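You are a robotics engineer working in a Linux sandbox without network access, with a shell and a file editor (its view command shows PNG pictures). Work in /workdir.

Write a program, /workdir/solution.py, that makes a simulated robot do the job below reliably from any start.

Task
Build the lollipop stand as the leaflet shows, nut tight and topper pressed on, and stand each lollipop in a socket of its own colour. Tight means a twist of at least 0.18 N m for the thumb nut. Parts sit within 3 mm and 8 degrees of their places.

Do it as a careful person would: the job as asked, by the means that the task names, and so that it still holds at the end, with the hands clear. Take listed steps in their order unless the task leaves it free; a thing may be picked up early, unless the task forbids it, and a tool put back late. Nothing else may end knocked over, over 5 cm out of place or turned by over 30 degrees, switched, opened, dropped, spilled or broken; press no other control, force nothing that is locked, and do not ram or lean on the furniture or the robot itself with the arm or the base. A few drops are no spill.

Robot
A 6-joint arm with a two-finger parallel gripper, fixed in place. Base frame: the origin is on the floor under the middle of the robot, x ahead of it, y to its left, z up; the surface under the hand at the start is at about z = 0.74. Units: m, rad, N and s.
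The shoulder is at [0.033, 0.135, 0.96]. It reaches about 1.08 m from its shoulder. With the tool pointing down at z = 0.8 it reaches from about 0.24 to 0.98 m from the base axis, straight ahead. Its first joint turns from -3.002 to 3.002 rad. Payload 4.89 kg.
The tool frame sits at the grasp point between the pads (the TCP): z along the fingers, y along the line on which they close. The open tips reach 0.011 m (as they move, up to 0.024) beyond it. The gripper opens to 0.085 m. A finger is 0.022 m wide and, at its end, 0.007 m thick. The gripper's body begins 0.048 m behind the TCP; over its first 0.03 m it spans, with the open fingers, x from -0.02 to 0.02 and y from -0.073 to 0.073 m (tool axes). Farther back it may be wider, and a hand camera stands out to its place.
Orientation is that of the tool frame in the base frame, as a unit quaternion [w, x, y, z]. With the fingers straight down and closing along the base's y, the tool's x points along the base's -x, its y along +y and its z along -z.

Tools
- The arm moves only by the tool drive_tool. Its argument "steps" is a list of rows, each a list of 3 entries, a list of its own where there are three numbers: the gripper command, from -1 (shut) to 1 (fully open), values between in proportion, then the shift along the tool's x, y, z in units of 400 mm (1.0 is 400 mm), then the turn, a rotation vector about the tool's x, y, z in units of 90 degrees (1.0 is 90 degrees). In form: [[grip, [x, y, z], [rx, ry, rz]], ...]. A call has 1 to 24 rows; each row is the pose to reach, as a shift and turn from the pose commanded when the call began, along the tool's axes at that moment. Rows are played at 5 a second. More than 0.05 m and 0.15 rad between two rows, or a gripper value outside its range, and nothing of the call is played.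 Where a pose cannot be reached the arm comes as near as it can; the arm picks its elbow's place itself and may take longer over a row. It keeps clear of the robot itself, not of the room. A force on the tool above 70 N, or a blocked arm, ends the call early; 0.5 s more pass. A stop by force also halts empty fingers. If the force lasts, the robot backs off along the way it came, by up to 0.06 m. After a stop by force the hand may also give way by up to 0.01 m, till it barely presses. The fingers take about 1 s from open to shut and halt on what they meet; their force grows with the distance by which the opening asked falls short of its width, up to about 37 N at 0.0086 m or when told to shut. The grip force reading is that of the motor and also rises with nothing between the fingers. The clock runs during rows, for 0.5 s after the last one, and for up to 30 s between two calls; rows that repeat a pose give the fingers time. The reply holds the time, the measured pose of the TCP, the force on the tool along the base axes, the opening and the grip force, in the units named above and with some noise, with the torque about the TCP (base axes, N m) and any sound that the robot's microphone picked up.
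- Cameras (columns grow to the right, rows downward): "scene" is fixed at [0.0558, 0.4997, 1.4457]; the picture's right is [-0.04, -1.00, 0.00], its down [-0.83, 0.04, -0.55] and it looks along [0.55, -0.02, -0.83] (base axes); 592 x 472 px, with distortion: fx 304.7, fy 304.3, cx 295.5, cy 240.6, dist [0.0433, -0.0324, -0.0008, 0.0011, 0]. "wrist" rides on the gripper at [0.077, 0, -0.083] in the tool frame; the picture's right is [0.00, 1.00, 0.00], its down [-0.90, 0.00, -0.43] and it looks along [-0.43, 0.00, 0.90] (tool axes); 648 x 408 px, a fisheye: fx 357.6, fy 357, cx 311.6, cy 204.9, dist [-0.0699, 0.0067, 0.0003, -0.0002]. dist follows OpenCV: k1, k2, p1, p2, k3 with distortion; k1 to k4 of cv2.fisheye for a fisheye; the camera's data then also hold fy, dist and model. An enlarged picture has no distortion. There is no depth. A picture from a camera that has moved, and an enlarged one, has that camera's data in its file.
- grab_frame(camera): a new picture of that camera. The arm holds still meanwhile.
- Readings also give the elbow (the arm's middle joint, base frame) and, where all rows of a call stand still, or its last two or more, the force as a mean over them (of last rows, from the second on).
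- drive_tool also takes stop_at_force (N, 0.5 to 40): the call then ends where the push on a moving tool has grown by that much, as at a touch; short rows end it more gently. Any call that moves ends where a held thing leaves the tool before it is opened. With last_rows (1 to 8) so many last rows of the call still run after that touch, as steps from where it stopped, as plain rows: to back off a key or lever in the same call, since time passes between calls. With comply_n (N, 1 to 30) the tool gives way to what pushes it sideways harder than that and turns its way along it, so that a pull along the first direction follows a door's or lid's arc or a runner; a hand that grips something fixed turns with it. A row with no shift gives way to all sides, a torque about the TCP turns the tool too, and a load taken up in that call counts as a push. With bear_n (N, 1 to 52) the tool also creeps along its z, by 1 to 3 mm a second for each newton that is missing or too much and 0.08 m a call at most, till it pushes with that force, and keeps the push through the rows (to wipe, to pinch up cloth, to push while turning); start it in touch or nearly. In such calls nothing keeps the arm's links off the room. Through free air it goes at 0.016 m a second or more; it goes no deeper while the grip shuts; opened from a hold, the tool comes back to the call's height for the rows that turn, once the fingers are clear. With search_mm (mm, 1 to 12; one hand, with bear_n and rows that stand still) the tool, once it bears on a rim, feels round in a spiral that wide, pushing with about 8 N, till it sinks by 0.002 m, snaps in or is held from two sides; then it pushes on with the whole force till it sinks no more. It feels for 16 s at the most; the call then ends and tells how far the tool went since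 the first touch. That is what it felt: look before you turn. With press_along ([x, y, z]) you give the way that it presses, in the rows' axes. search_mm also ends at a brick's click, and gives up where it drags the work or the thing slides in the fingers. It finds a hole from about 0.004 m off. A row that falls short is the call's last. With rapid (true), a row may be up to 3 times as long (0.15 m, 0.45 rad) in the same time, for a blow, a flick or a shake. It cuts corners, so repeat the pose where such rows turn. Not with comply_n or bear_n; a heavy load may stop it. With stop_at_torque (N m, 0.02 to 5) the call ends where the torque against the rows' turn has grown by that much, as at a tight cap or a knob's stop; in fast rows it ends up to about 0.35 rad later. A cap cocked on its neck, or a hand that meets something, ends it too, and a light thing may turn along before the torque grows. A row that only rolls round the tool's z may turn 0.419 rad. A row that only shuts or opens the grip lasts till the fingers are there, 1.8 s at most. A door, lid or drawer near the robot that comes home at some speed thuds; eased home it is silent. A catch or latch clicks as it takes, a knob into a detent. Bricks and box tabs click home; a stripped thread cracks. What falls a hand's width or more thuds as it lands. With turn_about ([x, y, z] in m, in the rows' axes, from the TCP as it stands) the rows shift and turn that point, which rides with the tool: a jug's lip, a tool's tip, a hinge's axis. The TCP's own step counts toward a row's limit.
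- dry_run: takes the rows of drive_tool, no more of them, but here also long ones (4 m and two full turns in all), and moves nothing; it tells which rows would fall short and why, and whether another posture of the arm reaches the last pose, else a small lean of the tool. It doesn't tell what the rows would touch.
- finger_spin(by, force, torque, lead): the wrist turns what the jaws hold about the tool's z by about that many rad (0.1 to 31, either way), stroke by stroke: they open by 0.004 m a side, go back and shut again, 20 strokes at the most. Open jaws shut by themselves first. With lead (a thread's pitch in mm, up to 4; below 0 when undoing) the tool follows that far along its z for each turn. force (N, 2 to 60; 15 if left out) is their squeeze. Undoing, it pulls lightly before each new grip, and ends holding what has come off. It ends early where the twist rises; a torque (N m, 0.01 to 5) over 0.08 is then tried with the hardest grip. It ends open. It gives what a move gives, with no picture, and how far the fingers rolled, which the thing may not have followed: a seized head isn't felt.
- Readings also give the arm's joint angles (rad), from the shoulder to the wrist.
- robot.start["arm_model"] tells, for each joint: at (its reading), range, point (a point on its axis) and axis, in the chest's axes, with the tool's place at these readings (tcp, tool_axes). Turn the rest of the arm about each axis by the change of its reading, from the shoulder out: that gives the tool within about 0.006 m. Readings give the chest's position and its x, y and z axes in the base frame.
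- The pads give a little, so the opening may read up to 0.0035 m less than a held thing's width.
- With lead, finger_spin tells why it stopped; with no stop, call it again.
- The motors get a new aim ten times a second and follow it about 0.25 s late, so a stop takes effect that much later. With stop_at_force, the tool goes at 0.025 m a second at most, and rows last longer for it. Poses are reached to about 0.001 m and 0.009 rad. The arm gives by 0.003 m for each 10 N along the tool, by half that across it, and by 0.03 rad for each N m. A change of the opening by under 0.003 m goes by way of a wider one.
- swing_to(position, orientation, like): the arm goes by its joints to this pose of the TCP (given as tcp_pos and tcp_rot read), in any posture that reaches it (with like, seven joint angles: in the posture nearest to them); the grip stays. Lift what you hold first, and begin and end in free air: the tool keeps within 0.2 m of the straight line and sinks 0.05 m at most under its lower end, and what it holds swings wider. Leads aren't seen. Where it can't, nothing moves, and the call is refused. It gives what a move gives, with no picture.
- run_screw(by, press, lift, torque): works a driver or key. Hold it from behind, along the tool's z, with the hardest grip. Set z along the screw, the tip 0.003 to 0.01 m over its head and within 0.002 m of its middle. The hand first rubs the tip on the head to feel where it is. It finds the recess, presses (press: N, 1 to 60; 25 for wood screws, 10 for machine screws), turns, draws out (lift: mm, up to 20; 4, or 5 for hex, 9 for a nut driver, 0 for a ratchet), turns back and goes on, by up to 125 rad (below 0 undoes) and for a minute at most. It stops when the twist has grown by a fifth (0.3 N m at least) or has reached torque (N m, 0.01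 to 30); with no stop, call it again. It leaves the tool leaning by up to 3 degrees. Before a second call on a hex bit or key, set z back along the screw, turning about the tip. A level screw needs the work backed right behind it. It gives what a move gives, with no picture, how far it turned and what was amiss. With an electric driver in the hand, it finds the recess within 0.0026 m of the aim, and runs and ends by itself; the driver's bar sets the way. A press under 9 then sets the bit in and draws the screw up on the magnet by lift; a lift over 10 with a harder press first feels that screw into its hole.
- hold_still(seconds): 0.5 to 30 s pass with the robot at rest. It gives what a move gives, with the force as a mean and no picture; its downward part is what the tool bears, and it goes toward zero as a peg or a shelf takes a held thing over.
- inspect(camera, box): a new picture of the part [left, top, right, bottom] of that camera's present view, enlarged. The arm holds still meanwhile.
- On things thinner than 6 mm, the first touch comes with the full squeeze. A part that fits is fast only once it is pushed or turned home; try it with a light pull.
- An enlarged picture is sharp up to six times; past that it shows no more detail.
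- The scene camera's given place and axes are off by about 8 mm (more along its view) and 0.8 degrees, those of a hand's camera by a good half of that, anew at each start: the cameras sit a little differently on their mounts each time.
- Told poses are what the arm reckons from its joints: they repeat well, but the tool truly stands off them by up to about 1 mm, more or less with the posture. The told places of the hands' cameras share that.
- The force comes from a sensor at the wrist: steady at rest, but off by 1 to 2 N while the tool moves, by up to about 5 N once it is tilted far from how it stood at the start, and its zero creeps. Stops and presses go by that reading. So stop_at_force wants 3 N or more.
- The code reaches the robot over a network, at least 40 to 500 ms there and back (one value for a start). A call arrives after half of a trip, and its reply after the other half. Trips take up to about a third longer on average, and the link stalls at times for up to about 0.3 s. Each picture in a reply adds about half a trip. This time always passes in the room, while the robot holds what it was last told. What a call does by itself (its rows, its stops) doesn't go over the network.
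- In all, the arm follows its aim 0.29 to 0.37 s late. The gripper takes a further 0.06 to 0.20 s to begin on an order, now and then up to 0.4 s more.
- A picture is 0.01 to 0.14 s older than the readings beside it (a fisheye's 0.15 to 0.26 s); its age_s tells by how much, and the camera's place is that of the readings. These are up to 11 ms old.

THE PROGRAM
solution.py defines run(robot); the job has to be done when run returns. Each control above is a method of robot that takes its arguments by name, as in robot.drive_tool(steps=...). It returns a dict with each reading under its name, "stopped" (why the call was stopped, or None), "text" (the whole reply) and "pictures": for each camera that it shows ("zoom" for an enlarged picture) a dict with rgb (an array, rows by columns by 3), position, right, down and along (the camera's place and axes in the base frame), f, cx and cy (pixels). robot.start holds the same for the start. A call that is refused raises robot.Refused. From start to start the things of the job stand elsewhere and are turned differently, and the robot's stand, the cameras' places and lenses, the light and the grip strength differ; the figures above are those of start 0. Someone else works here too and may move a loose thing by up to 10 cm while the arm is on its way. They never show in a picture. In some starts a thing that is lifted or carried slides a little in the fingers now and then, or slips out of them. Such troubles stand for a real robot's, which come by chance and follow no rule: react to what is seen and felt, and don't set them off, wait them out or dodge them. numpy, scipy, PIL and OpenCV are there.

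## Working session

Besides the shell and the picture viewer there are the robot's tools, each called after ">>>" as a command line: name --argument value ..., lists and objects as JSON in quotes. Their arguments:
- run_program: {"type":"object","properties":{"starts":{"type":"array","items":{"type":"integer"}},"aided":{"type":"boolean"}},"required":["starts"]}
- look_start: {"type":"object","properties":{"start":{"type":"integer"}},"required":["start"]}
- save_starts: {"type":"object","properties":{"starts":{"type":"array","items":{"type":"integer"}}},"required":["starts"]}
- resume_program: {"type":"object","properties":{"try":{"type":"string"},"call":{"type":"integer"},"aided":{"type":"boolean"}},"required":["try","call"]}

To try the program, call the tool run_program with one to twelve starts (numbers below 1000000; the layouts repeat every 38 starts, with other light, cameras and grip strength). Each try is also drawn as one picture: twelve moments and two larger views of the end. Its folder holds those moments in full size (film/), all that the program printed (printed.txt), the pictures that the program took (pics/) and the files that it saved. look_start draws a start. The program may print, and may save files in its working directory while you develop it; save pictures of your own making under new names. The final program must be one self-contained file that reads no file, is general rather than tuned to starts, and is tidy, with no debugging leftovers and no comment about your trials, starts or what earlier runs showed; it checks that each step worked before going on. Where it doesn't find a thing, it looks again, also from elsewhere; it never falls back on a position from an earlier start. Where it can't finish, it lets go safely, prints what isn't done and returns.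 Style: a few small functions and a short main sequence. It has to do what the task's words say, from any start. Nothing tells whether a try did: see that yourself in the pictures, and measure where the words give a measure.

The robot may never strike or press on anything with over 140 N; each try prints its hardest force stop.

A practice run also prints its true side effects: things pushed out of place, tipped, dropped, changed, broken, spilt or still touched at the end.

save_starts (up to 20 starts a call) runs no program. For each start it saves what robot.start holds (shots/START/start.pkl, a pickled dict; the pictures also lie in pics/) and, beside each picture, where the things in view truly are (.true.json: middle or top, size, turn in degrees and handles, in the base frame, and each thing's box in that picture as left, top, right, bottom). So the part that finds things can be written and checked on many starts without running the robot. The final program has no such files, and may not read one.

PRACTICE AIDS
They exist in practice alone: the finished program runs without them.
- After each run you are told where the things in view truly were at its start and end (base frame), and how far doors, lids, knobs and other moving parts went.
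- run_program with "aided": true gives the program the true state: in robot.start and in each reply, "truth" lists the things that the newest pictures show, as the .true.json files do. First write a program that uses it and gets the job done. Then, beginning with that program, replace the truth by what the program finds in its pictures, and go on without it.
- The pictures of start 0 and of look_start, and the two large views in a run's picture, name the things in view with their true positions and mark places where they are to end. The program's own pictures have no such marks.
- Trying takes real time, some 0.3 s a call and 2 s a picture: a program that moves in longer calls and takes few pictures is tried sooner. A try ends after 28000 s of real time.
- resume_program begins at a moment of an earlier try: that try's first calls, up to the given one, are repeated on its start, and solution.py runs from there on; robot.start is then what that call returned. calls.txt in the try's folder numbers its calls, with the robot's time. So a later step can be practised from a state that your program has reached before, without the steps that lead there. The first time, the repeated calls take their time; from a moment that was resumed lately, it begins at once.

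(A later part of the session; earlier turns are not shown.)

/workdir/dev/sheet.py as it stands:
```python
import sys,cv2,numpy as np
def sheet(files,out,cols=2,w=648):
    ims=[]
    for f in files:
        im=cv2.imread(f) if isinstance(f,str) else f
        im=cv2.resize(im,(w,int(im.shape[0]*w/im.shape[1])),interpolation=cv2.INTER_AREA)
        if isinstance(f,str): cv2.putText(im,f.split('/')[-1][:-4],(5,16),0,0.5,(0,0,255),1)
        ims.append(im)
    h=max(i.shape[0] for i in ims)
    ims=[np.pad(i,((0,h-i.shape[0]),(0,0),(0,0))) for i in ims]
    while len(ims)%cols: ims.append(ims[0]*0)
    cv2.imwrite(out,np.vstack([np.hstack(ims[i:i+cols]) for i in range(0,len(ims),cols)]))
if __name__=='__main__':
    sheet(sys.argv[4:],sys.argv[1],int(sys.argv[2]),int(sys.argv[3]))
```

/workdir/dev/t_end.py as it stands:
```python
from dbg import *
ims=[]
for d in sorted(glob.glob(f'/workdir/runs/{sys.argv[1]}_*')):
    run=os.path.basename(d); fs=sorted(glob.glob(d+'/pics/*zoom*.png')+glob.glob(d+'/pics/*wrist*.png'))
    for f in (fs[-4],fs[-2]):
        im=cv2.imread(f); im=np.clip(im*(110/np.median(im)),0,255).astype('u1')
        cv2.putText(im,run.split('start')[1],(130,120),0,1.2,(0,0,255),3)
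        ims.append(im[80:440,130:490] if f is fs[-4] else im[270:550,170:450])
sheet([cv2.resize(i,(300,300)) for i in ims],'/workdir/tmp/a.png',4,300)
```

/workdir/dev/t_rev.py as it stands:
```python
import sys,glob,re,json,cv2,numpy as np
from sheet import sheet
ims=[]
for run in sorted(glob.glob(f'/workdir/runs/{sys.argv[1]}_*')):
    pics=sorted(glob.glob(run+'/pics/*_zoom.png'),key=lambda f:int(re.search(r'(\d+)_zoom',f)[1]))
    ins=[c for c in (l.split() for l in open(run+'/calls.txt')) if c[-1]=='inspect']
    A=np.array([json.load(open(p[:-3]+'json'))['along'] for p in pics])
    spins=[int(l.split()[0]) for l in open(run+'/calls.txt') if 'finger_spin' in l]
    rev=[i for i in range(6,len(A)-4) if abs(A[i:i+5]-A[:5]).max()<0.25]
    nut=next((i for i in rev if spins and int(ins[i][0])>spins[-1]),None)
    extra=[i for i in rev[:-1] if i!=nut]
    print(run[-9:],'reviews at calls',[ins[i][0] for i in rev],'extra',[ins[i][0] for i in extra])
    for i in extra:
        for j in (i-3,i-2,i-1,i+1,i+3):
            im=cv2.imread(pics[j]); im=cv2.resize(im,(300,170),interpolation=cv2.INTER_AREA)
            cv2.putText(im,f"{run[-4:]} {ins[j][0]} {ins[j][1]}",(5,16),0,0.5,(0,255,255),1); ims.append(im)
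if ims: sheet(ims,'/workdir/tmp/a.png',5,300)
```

>>> run_program --starts '[5320,5322,5325,5327,5336,5341]'

```text
start 5320: the program ran to its end; ended at 1483 s after 588 calls; force stops 0; side effects: none; picture: runs/050_start5320/film.png
truly, at the start (base frame, m): stand foot middle [0.552, 0.481, 0.837], turned -45.0 degrees; large tier middle [0.368, 0.63, 0.755], turned -41.0 degrees; small tier middle [0.584, 0.728, 0.755], turned -150.0 degrees; short sleeve middle [0.547, 0.86, 0.751], turned -29.0 degrees; long sleeve middle [0.41, 0.459, 0.77], turned -109.0 degrees; collar middle [0.242, 0.865, 0.744], turned -55.0 degrees; lollipop middle [0.788, 0.197, 0.752], turned 20.0 degrees; lollipop middle [0.67, 0.635, 0.748], turned 159.0 degrees; lollipop middle [0.72, 0.489, 0.748], turned -179.0 degrees; lollipop middle [0.895, 0.355, 0.748], turned 33.0 degrees; lollipop middle [0.436, 0.389, 0.748], turned -56.0 degrees; lollipop middle [0.696, 0.405, 0.752], turned -119.0 degrees; lollipop middle [0.658, 0.439, 0.748], turned 131.0 degrees; lollipop middle [0.633, 0.557, 0.748], turned 173.0 degrees; lollipop middle [0.78, 0.351, 0.752], turned 174.0 degrees; lollipop middle [0.502, 0.332, 0.748], turned 4.0 degrees
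truly, at the end (base frame, m): large tier middle [0.552, 0.481, 0.795], turned -49.0 degrees; small tier middle [0.551, 0.481, 0.884], turned 129.0 degrees; collar middle [0.551, 0.48, 0.903], turned -113.0 degrees; lollipop middle [0.604, 0.424, 0.832], turned -165.0 degrees; lollipop middle [0.478, 0.468, 0.832], turned 87.0 degrees; lollipop middle [0.53, 0.409, 0.832], turned 165.0 degrees; lollipop middle [0.503, 0.54, 0.832], turned 56.0 degrees; lollipop middle [0.624, 0.494, 0.832], turned -109.0 degrees; lollipop middle [0.579, 0.555, 0.832], turned 16.0 degrees; lollipop middle [0.508, 0.487, 0.921], turned 103.0 degrees; lollipop middle [0.546, 0.439, 0.921], turned 155.0 degrees; lollipop middle [0.597, 0.476, 0.921], turned -86.0 degrees; lollipop middle [0.554, 0.526, 0.921], turned -15.0 degrees; thumb nut middle [0.551, 0.481, 0.914], turned -101.0 degrees; ball topper middle [0.551, 0.481, 0.963], turned 142.0 degrees

start 5322: the program ran to its end; ended at 1240 s after 573 calls; force stops 0; side effects: none; picture: runs/050_start5322/film.png
truly, at the start (base frame, m): stand foot middle [0.449, 0.306, 0.837], turned 63.0 degrees; large tier middle [0.249, 0.492, 0.755], turned -72.0 degrees; small tier middle [0.431, 0.654, 0.755], turned 158.0 degrees; short sleeve middle [0.078, 0.553, 0.751], turned 127.0 degrees; long sleeve middle [0.175, 0.756, 0.753], turned 45.0 degrees; collar middle [0.507, 0.574, 0.744], turned 155.0 degrees; lollipop middle [0.633, 0.078, 0.748], turned -72.0 degrees; lollipop middle [0.638, 0.341, 0.752], turned 121.0 degrees; lollipop middle [0.475, 0.146, 0.748], turned -34.0 degrees; lollipop middle [0.595, 0.237, 0.756], turned -56.0 degrees; lollipop middle [0.603, 0.626, 0.748], turned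 12.0 degrees; lollipop middle [0.723, 0.203, 0.756], turned -51.0 degrees; lollipop middle [0.739, 0.287, 0.752], turned 134.0 degrees; lollipop middle [0.571, 0.416, 0.748], turned 40.0 degrees; lollipop middle [0.514, 0.488, 0.748], turned 167.0 degrees; lollipop middle [0.823, 0.124, 0.748], turned -162.0 degrees
truly, at the end (base frame, m): large tier middle [0.451, 0.313, 0.795], turned -133.0 degrees; small tier middle [0.45, 0.313, 0.884], turned 46.0 degrees; collar middle [0.451, 0.313, 0.903], turned 99.0 degrees; lollipop middle [0.501, 0.366, 0.832], turned -28.0 degrees; lollipop middle [0.428, 0.385, 0.832], turned -11.0 degrees; lollipop middle [0.379, 0.331, 0.832], turned 93.0 degrees; lollipop middle [0.397, 0.259, 0.831], turned 132.0 degrees; lollipop middle [0.47, 0.241, 0.831], turned -178.0 degrees; lollipop middle [0.522, 0.294, 0.832], turned -127.0 degrees; lollipop middle [0.454, 0.27, 0.921], turned 162.0 degrees; lollipop middle [0.406, 0.312, 0.921], turned 69.0 degrees; lollipop middle [0.453, 0.356, 0.921], turned -9.0 degrees; lollipop middle [0.496, 0.313, 0.921], turned -92.0 degrees; thumb nut middle [0.45, 0.313, 0.914], turned -72.0 degrees; ball topper middle [0.45, 0.313, 0.963], turned 0.0 degrees

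start 5325: the program ran to its end; ended at 1261 s after 503 calls; force stops 0; side effects: none; picture: runs/050_start5325/film.png
truly, at the start (base frame, m): stand foot middle [0.573, 0.378, 0.837], turned 50.0 degrees; large tier middle [0.336, 0.527, 0.755], turned -45.0 degrees; small tier middle [0.26, 0.884, 0.755], turned -102.0 degrees; short sleeve middle [0.172, 0.797, 0.751], turned -48.0 degrees; long sleeve middle [0.432, 0.607, 0.77], turned 28.0 degrees; collar middle [0.286, 0.402, 0.744], turned -63.0 degrees; lollipop middle [0.76, 0.236, 0.752], turned 89.0 degrees; lollipop middle [0.657, 0.119, 0.752], turned -57.0 degrees; lollipop middle [0.408, 0.171, 0.748], turned 124.0 degrees; lollipop middle [0.86, 0.211, 0.748], turned 138.0 degrees; lollipop middle [0.728, 0.064, 0.752], turned -35.0 degrees; lollipop middle [0.693, 0.298, 0.753], turned -19.0 degrees; lollipop middle [0.512, 0.524, 0.748], turned 56.0 degrees; lollipop middle [0.343, 0.322, 0.748], turned 94.0 degrees; lollipop middle [0.921, 0.134, 0.748], turned 111.0 degrees; lollipop middle [0.837, 0.285, 0.748], turned 62.0 degrees
truly, at the end (base frame, m): stand foot middle [0.573, 0.377, 0.837], turned 49.0 degrees; large tier middle [0.573, 0.376, 0.795], turned -134.0 degrees; small tier middle [0.573, 0.377, 0.884], turned -136.0 degrees; collar middle [0.573, 0.376, 0.903], turned -107.0 degrees; lollipop middle [0.625, 0.434, 0.832], turned -108.0 degrees; lollipop middle [0.594, 0.3, 0.832], turned 112.0 degrees; lollipop middle [0.645, 0.361, 0.832], turned -129.0 degrees; lollipop middle [0.52, 0.325, 0.831], turned 141.0 degrees; lollipop middle [0.554, 0.449, 0.832], turned 1.0 degrees; lollipop middle [0.5, 0.395, 0.832], turned 111.0 degrees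; lollipop middle [0.577, 0.42, 0.921], turned 17.0 degrees; lollipop middle [0.529, 0.381, 0.921], turned 109.0 degrees; lollipop middle [0.572, 0.332, 0.921], turned 159.0 degrees; lollipop middle [0.62, 0.375, 0.921], turned 9.0 degrees; ball topper middle [0.573, 0.377, 0.963], turned 91.0 degrees

start 5327: the program ran to its end; ended at 1166 s after 490 calls; force stops 0; side effects: none; picture: runs/050_start5327/film.png
truly, at the start (base frame, m): stand foot middle [0.293, 0.443, 0.837], turned 154.0 degrees; large tier middle [0.063, 0.547, 0.755], turned -21.0 degrees; small tier middle [0.504, 0.698, 0.755], turned -65.0 degrees; short sleeve middle [0.154, 0.743, 0.751], turned 127.0 degrees; long sleeve middle [0.429, 0.546, 0.77], turned -140.0 degrees; collar middle [0.108, 0.977, 0.744], turned 116.0 degrees; lollipop middle [0.399, 0.334, 0.748], turned 7.0 degrees; lollipop middle [0.435, 0.247, 0.748], turned 134.0 degrees; lollipop middle [0.769, 0.29, 0.748], turned 171.0 degrees; lollipop middle [0.56, 0.542, 0.748], turned -50.0 degrees; lollipop middle [0.376, 0.146, 0.748], turned -55.0 degrees; lollipop middle [0.663, 0.37, 0.752], turned 135.0 degrees; lollipop middle [0.513, 0.362, 0.756], turned 7.0 degrees; lollipop middle [0.575, 0.296, 0.756], turned 111.0 degrees; lollipop middle [0.476, 0.577, 0.748], turned -137.0 degrees; lollipop middle [0.547, 0.438, 0.753], turned -29.0 degrees
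truly, at the end (base frame, m): large tier middle [0.293, 0.442, 0.795], turned -31.0 degrees; small tier middle [0.292, 0.442, 0.884], turned -33.0 degrees; collar middle [0.292, 0.442, 0.903], turned 65.0 degrees; lollipop middle [0.225, 0.482, 0.832], turned 85.0 degrees; lollipop middle [0.356, 0.479, 0.832], turned -76.0 degrees; lollipop middle [0.294, 0.519, 0.832], turned 14.0 degrees; lollipop middle [0.355, 0.402, 0.832], turned -116.0 degrees; lollipop middle [0.229, 0.404, 0.832], turned 135.0 degrees; lollipop middle [0.292, 0.364, 0.832], turned 164.0 degrees; lollipop middle [0.337, 0.452, 0.921], turned -97.0 degrees; lollipop middle [0.3, 0.401, 0.921], turned -179.0 degrees; lollipop middle [0.248, 0.433, 0.921], turned 121.0 degrees; lollipop middle [0.283, 0.486, 0.921], turned 33.0 degrees; thumb nut middle [0.292, 0.442, 0.914], turned 114.0 degrees; ball topper middle [0.292, 0.442, 0.963], turned 31.0 degrees

start 5336: the program ran to its end; ended at 1275 s after 577 calls; force stops 0; side effects: none; picture: runs/050_start5336/film.png
truly, at the start (base frame, m): stand foot middle [0.324, 0.356, 0.837], turned -150.0 degrees; large tier middle [0.26, 0.612, 0.755], turned -55.0 degrees; small tier middle [0.42, 0.772, 0.755], turned 122.0 degrees; short sleeve middle [0.187, 0.475, 0.751], turned 123.0 degrees; long sleeve middle [0.135, 0.815, 0.77], turned -125.0 degrees; collar middle [0.527, 0.562, 0.744], turned -106.0 degrees; lollipop middle [0.809, 0.153, 0.748], turned 117.0 degrees; lollipop middle [0.623, 0.386, 0.752], turned -171.0 degrees; lollipop middle [0.73, 0.057, 0.748], turned -52.0 degrees; lollipop middle [0.601, 0.095, 0.748], turned -103.0 degrees; lollipop middle [0.683, 0.187, 0.754], turned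 -138.0 degrees; lollipop middle [0.503, 0.407, 0.748], turned 27.0 degrees; lollipop middle [0.412, 0.544, 0.748], turned -24.0 degrees; lollipop middle [0.569, 0.48, 0.748], turned -138.0 degrees; lollipop middle [0.602, 0.52, 0.748], turned 39.0 degrees; lollipop middle [0.717, 0.229, 0.755], turned -123.0 degrees
truly, at the end (base frame, m): stand foot middle [0.343, 0.396, 0.837], turned -155.0 degrees; large tier middle [0.343, 0.396, 0.795], turned -159.0 degrees; small tier middle [0.343, 0.396, 0.884], turned 20.0 degrees; long sleeve middle [0.342, 0.396, 0.84], turned -177.0 degrees; collar middle [0.343, 0.396, 0.903], turned -134.0 degrees; lollipop middle [0.269, 0.369, 0.832], turned 87.0 degrees; lollipop middle [0.352, 0.472, 0.832], turned 6.0 degrees; lollipop middle [0.403, 0.348, 0.832], turned -143.0 degrees; lollipop middle [0.414, 0.423, 0.832], turned -93.0 degrees; lollipop middle [0.331, 0.318, 0.832], turned 177.0 degrees; lollipop middle [0.287, 0.444, 0.832], turned 46.0 degrees; lollipop middle [0.326, 0.354, 0.921], turned 176.0 degrees; lollipop middle [0.384, 0.378, 0.921], turned -115.0 degrees; lollipop middle [0.364, 0.434, 0.921], turned -25.0 degrees; lollipop middle [0.302, 0.417, 0.921], turned 145.0 degrees; thumb nut middle [0.343, 0.396, 0.914], turned 117.0 degrees

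start 5341: the program ran to its end; ended at 1075 s after 491 calls; force stops 0; side effects: none; picture: runs/050_start5341/film.png
truly, at the start (base frame, m): stand foot middle [0.484, 0.532, 0.837], turned -150.0 degrees; large tier middle [0.191, 0.613, 0.755], turned 34.0 degrees; small tier middle [0.432, 0.854, 0.755], turned -93.0 degrees; short sleeve middle [0.338, 0.928, 0.751], turned -54.0 degrees; long sleeve middle [0.22, 0.952, 0.77], turned -106.0 degrees; collar middle [0.026, 0.571, 0.744], turned 172.0 degrees; lollipop middle [0.282, 0.229, 0.748], turned 137.0 degrees; lollipop middle [0.612, 0.394, 0.753], turned -93.0 degrees; lollipop middle [0.562, 0.062, 0.748], turned 149.0 degrees; lollipop middle [0.454, 0.215, 0.748], turned -12.0 degrees; lollipop middle [0.258, 0.36, 0.748], turned 32.0 degrees; lollipop middle [0.33, 0.408, 0.748], turned 23.0 degrees; lollipop middle [0.418, 0.354, 0.748], turned -165.0 degrees; lollipop middle [0.287, 0.461, 0.748], turned -110.0 degrees; lollipop middle [0.344, 0.494, 0.748], turned 81.0 degrees; lollipop middle [0.627, 0.278, 0.756], turned -19.0 degrees
truly, at the end (base frame, m): large tier middle [0.413, 0.492, 0.795], turned 21.0 degrees; small tier middle [0.413, 0.491, 0.884], turned -160.0 degrees; collar middle [0.412, 0.492, 0.903], turned 104.0 degrees; lollipop middle [0.344, 0.461, 0.832], turned 137.0 degrees; lollipop middle [0.423, 0.564, 0.832], turned -24.0 degrees; lollipop middle [0.47, 0.442, 0.832], turned -123.0 degrees; lollipop middle [0.482, 0.518, 0.832], turned -94.0 degrees; lollipop middle [0.402, 0.416, 0.832], turned 176.0 degrees; lollipop middle [0.357, 0.539, 0.832], turned 36.0 degrees; lollipop middle [0.433, 0.532, 0.921], turned -15.0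 degrees; lollipop middle [0.45, 0.471, 0.921], turned -135.0 degrees; lollipop middle [0.392, 0.453, 0.921], turned 175.0 degrees; lollipop middle [0.376, 0.512, 0.921], turned 65.0 degrees; thumb nut middle [0.413, 0.491, 0.914], turned -122.0 degrees; ball topper middle [0.413, 0.491, 0.963], turned 120.0 degrees
```

```bash
cd /workdir; for d in runs/050_start*; do echo "$d: [$(cat $d/printed.txt)]"; done; cd dev && python3 t_end.py 050 && cp ../tmp/a.png ../tmp/b.png && python3 t_rev.py 050
```

```text
runs/050_start5320: []
runs/050_start5322: []
runs/050_start5325: []
runs/050_start5327: []
runs/050_start5336: []
runs/050_start5341: []
start5320 reviews at calls ['145', '256', '277', '305', '580'] extra ['145', '277', '305']
start5322 reviews at calls ['270', '387', '565'] extra ['387']
start5325 reviews at calls ['208', '495'] extra []
start5327 reviews at calls ['215', '482'] extra []
start5336 reviews at calls ['53', '93', '267', '491', '506', '525', '569'] extra ['53', '93', '491', '506', '525']
start5341 reviews at calls ['70', '276', '483'] extra ['70']
```

View /workdir/tmp/b.png

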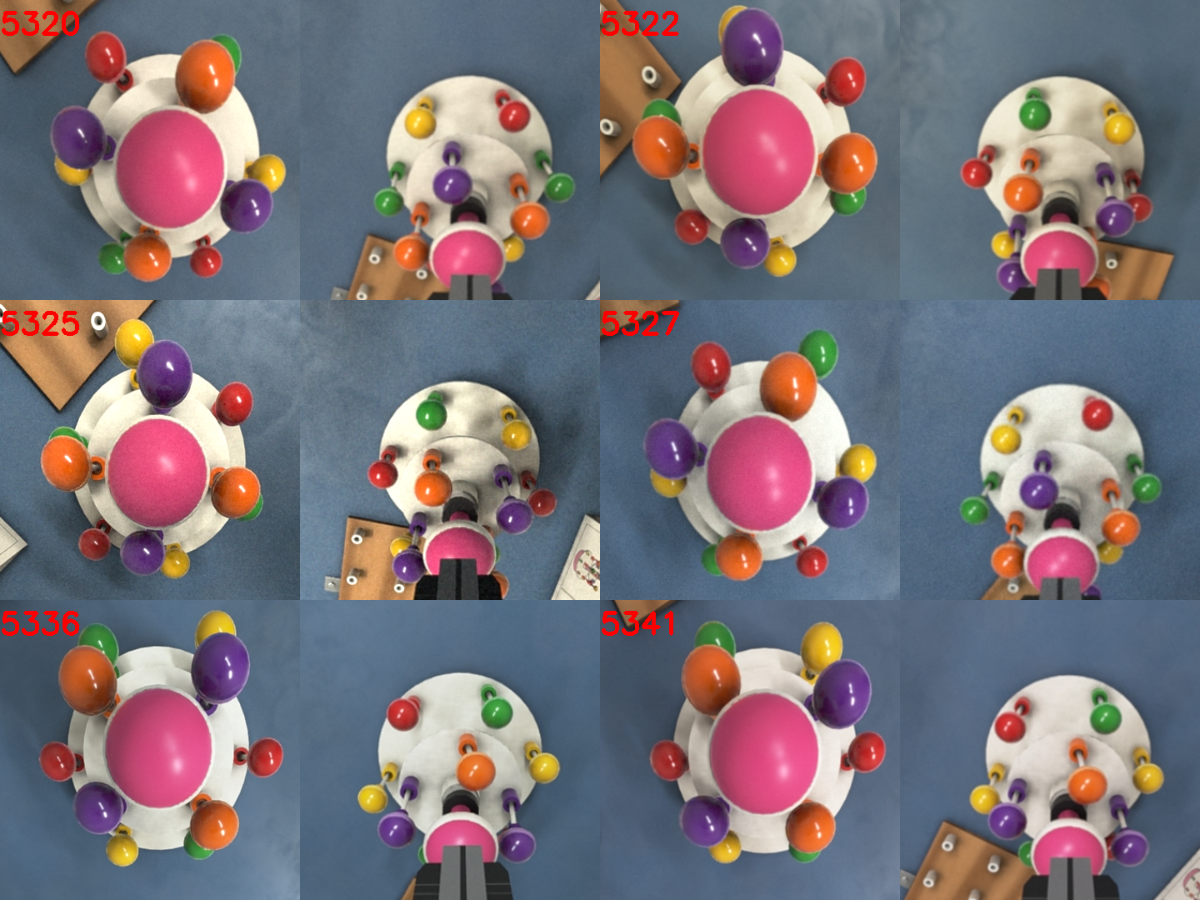

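View /workdir/tmp/a.png

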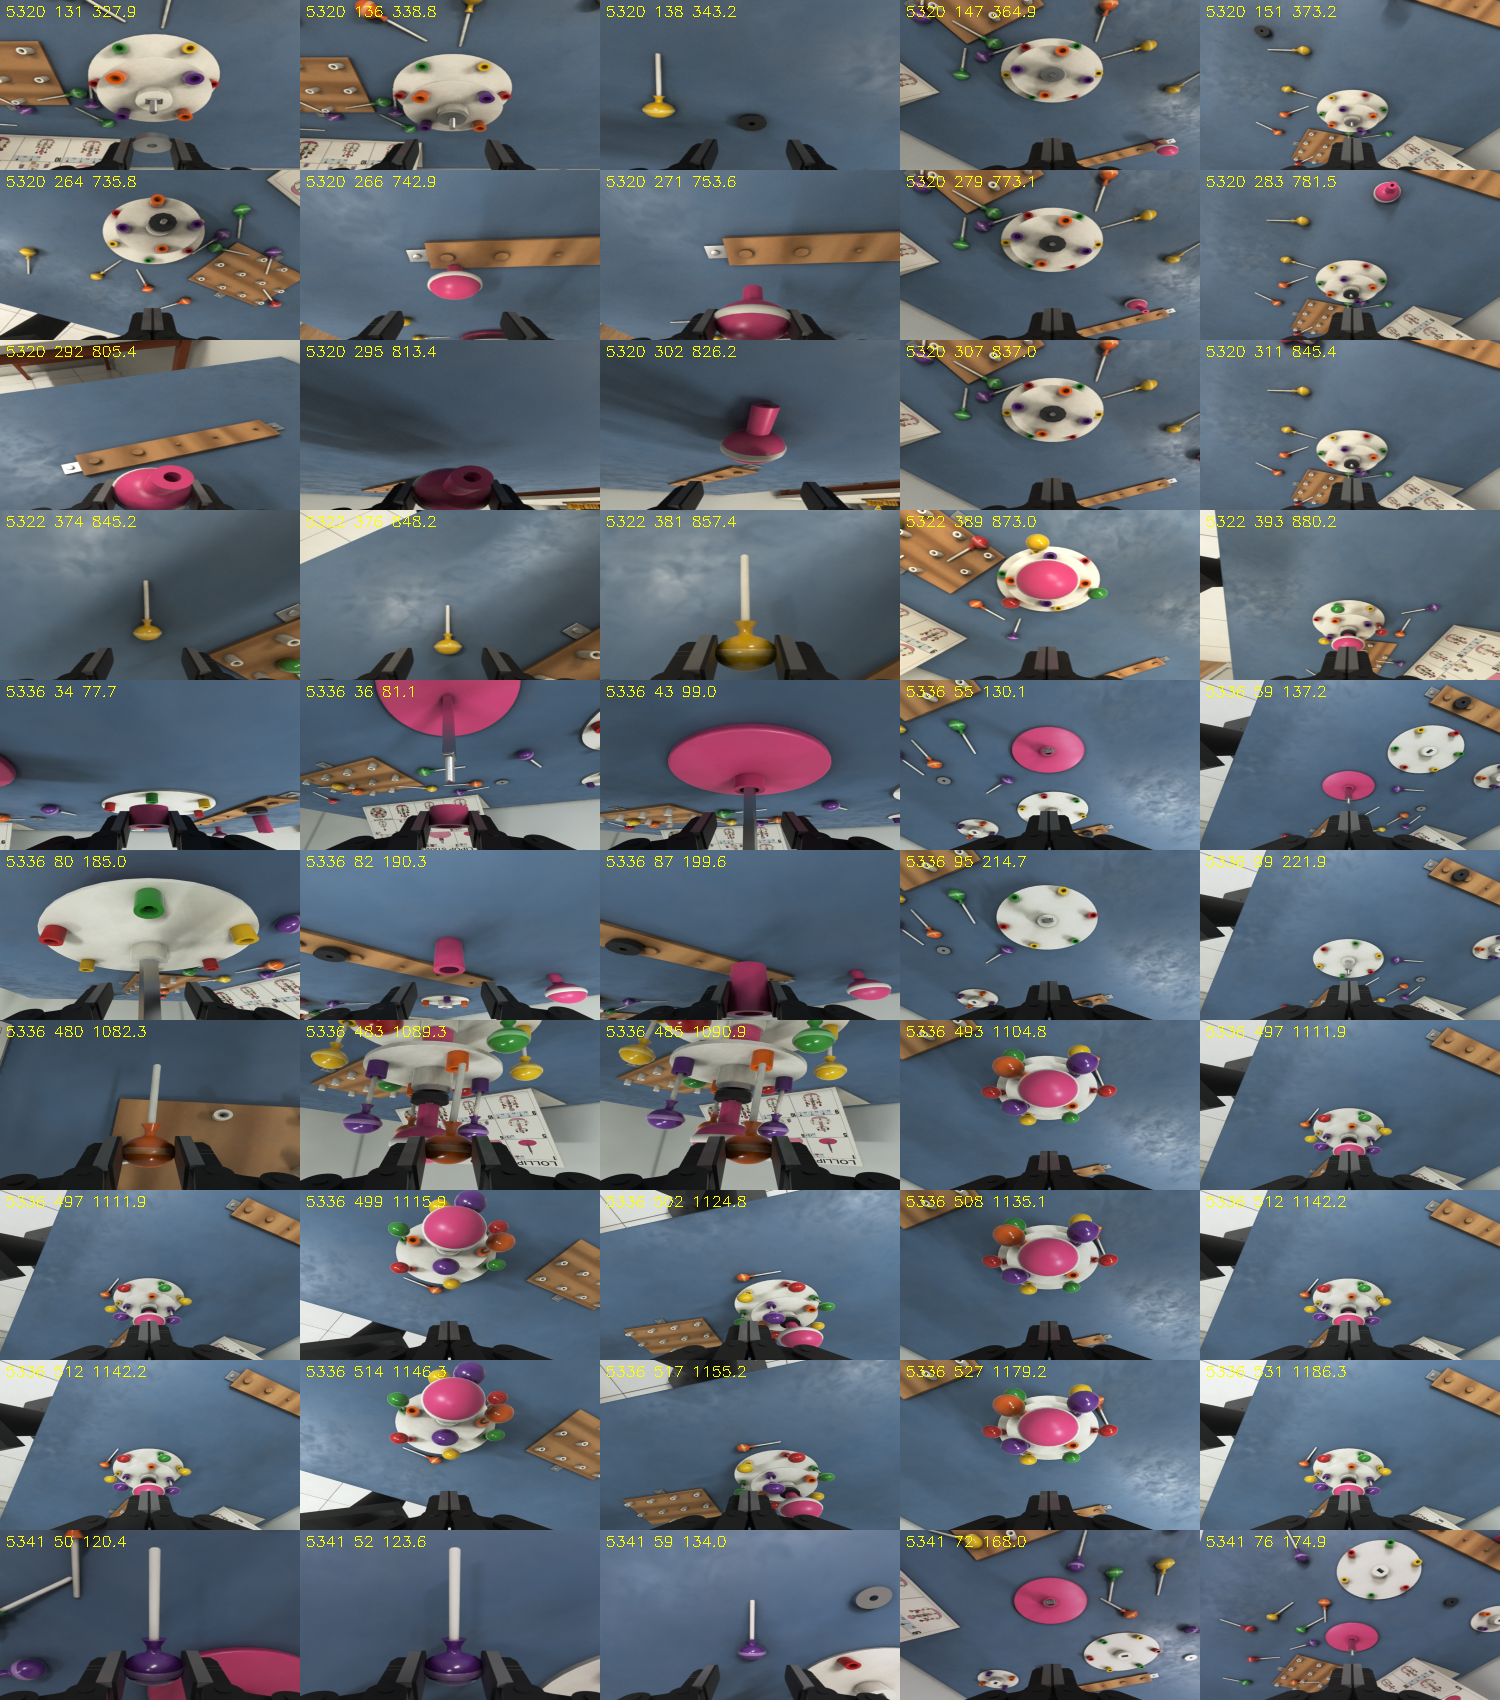

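```bash
cd /workdir && sed -n '138,146p' runs/050_start5320/calls.txt | tr '\n' ';'; echo; sed -n '480,492p' runs/050_start5336/calls.txt | tr '\n' ';'; echo; md5sum solution.py tmp/final_v11.py runs/050_start5341/solution.py runs/048_start4561/solution.py; grep -nE "open\(|pickle|imwrite|truth|\.json|print\(|TODO|debug|trial" solution.py; awk 'length>120' solution.py | wc -l; sed -n 1,30p solution.py
cd dev && python3 - <<'E'
import glob,re,cv2
from sheet import sheet
ims=[]
for run,calls in (('050_start5320',(138,145,151)),('050_start5336',(483,485,491))):
    run='/workdir/runs/'+run
    pics=sorted(glob.glob(run+'/pics/*_zoom.png'),key=lambda f:int(re.search(r'(\d+)_zoom',f)[1]))
    ins=[int(l.split()[0]) for l in open(run+'/calls.txt') if l.split()[-1]=='inspect']
    for c in calls:
        im=cv2.resize(cv2.imread(pics[ins.index(c)]),(520,310),interpolation=cv2.INTER_AREA); cv2.putText(im,f'{run[-4:]} {c}',(5,18),0,.6,(0,255,255),1); ims.append(im)
sheet(ims,'/workdir/tmp/a.png',3,520)
E
```

```text
138 343.2 s inspect;139 345.1 s drive_tool;140 349.7 s drive_tool;141 351.9 s drive_tool;142 354.2 s drive_tool;143 355.6 s drive_tool;144 360.6 s drive_tool;145 361.0 s inspect;146 364.5 s drive_tool;
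480 1082.3 s inspect;481 1087.4 s drive_tool;482 1089.2 s drive_tool;483 1089.3 s inspect;484 1090.8 s drive_tool;485 1090.9 s inspect;486 1092.2 s drive_tool;487 1094.0 s drive_tool;488 1095.2 s drive_tool;489 1100.0 s drive_tool;490 1101.6 s drive_tool;491 1101.7 s inspect;492 1104.6 s drive_tool;
d282aaa4766d7dac55b857ae6b520796  solution.py
d282aaa4766d7dac55b857ae6b520796  tmp/final_v11.py
d282aaa4766d7dac55b857ae6b520796  runs/050_start5341/solution.py
d282aaa4766d7dac55b857ae6b520796  runs/048_start4561/solution.py
1911:    print(f"Not done: {trouble}. Still to place: {', '.join(left) or 'nothing'}.")
1915:        print(f"The hand is not clear: {another}")
0
"""Build the lollipop stand as the leaflet shows and stand the lollipops in their sockets.

Parts are found with the wrist camera: colours give a first guess and a model of each part is
then fitted to the edges in the pictures. Poses are 4 x 4 matrices in the base frame; a part's
own z runs along its axis, from the end that goes down in the finished stand.
"""
from collections import namedtuple
from contextlib import suppress
from copy import copy
from dataclasses import dataclass, replace
from functools import lru_cache, reduce
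from itertools import product

import cv2
import numpy as np
from numpy.linalg import inv
from scipy.ndimage import maximum_filter1d
from scipy.optimize import least_squares
from scipy.spatial.transform import Rotation

cv2.setNumThreads(1)


class Trouble(Exception):
    """A step did not work."""
    tries = 1  # how many tries it uses up


class DeadEnd(Trouble):
    """A step did not work, and trying again is not likely to help."""
```

View /workdir/tmp/a.png

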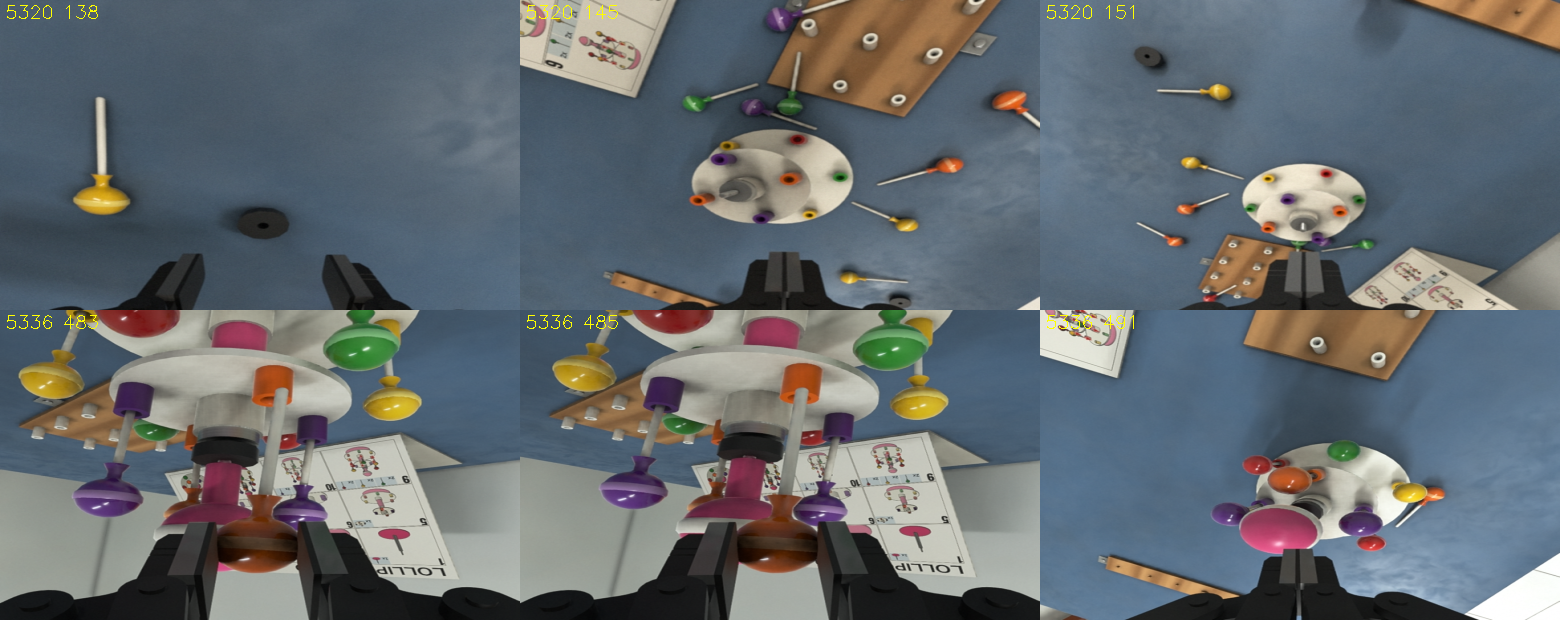

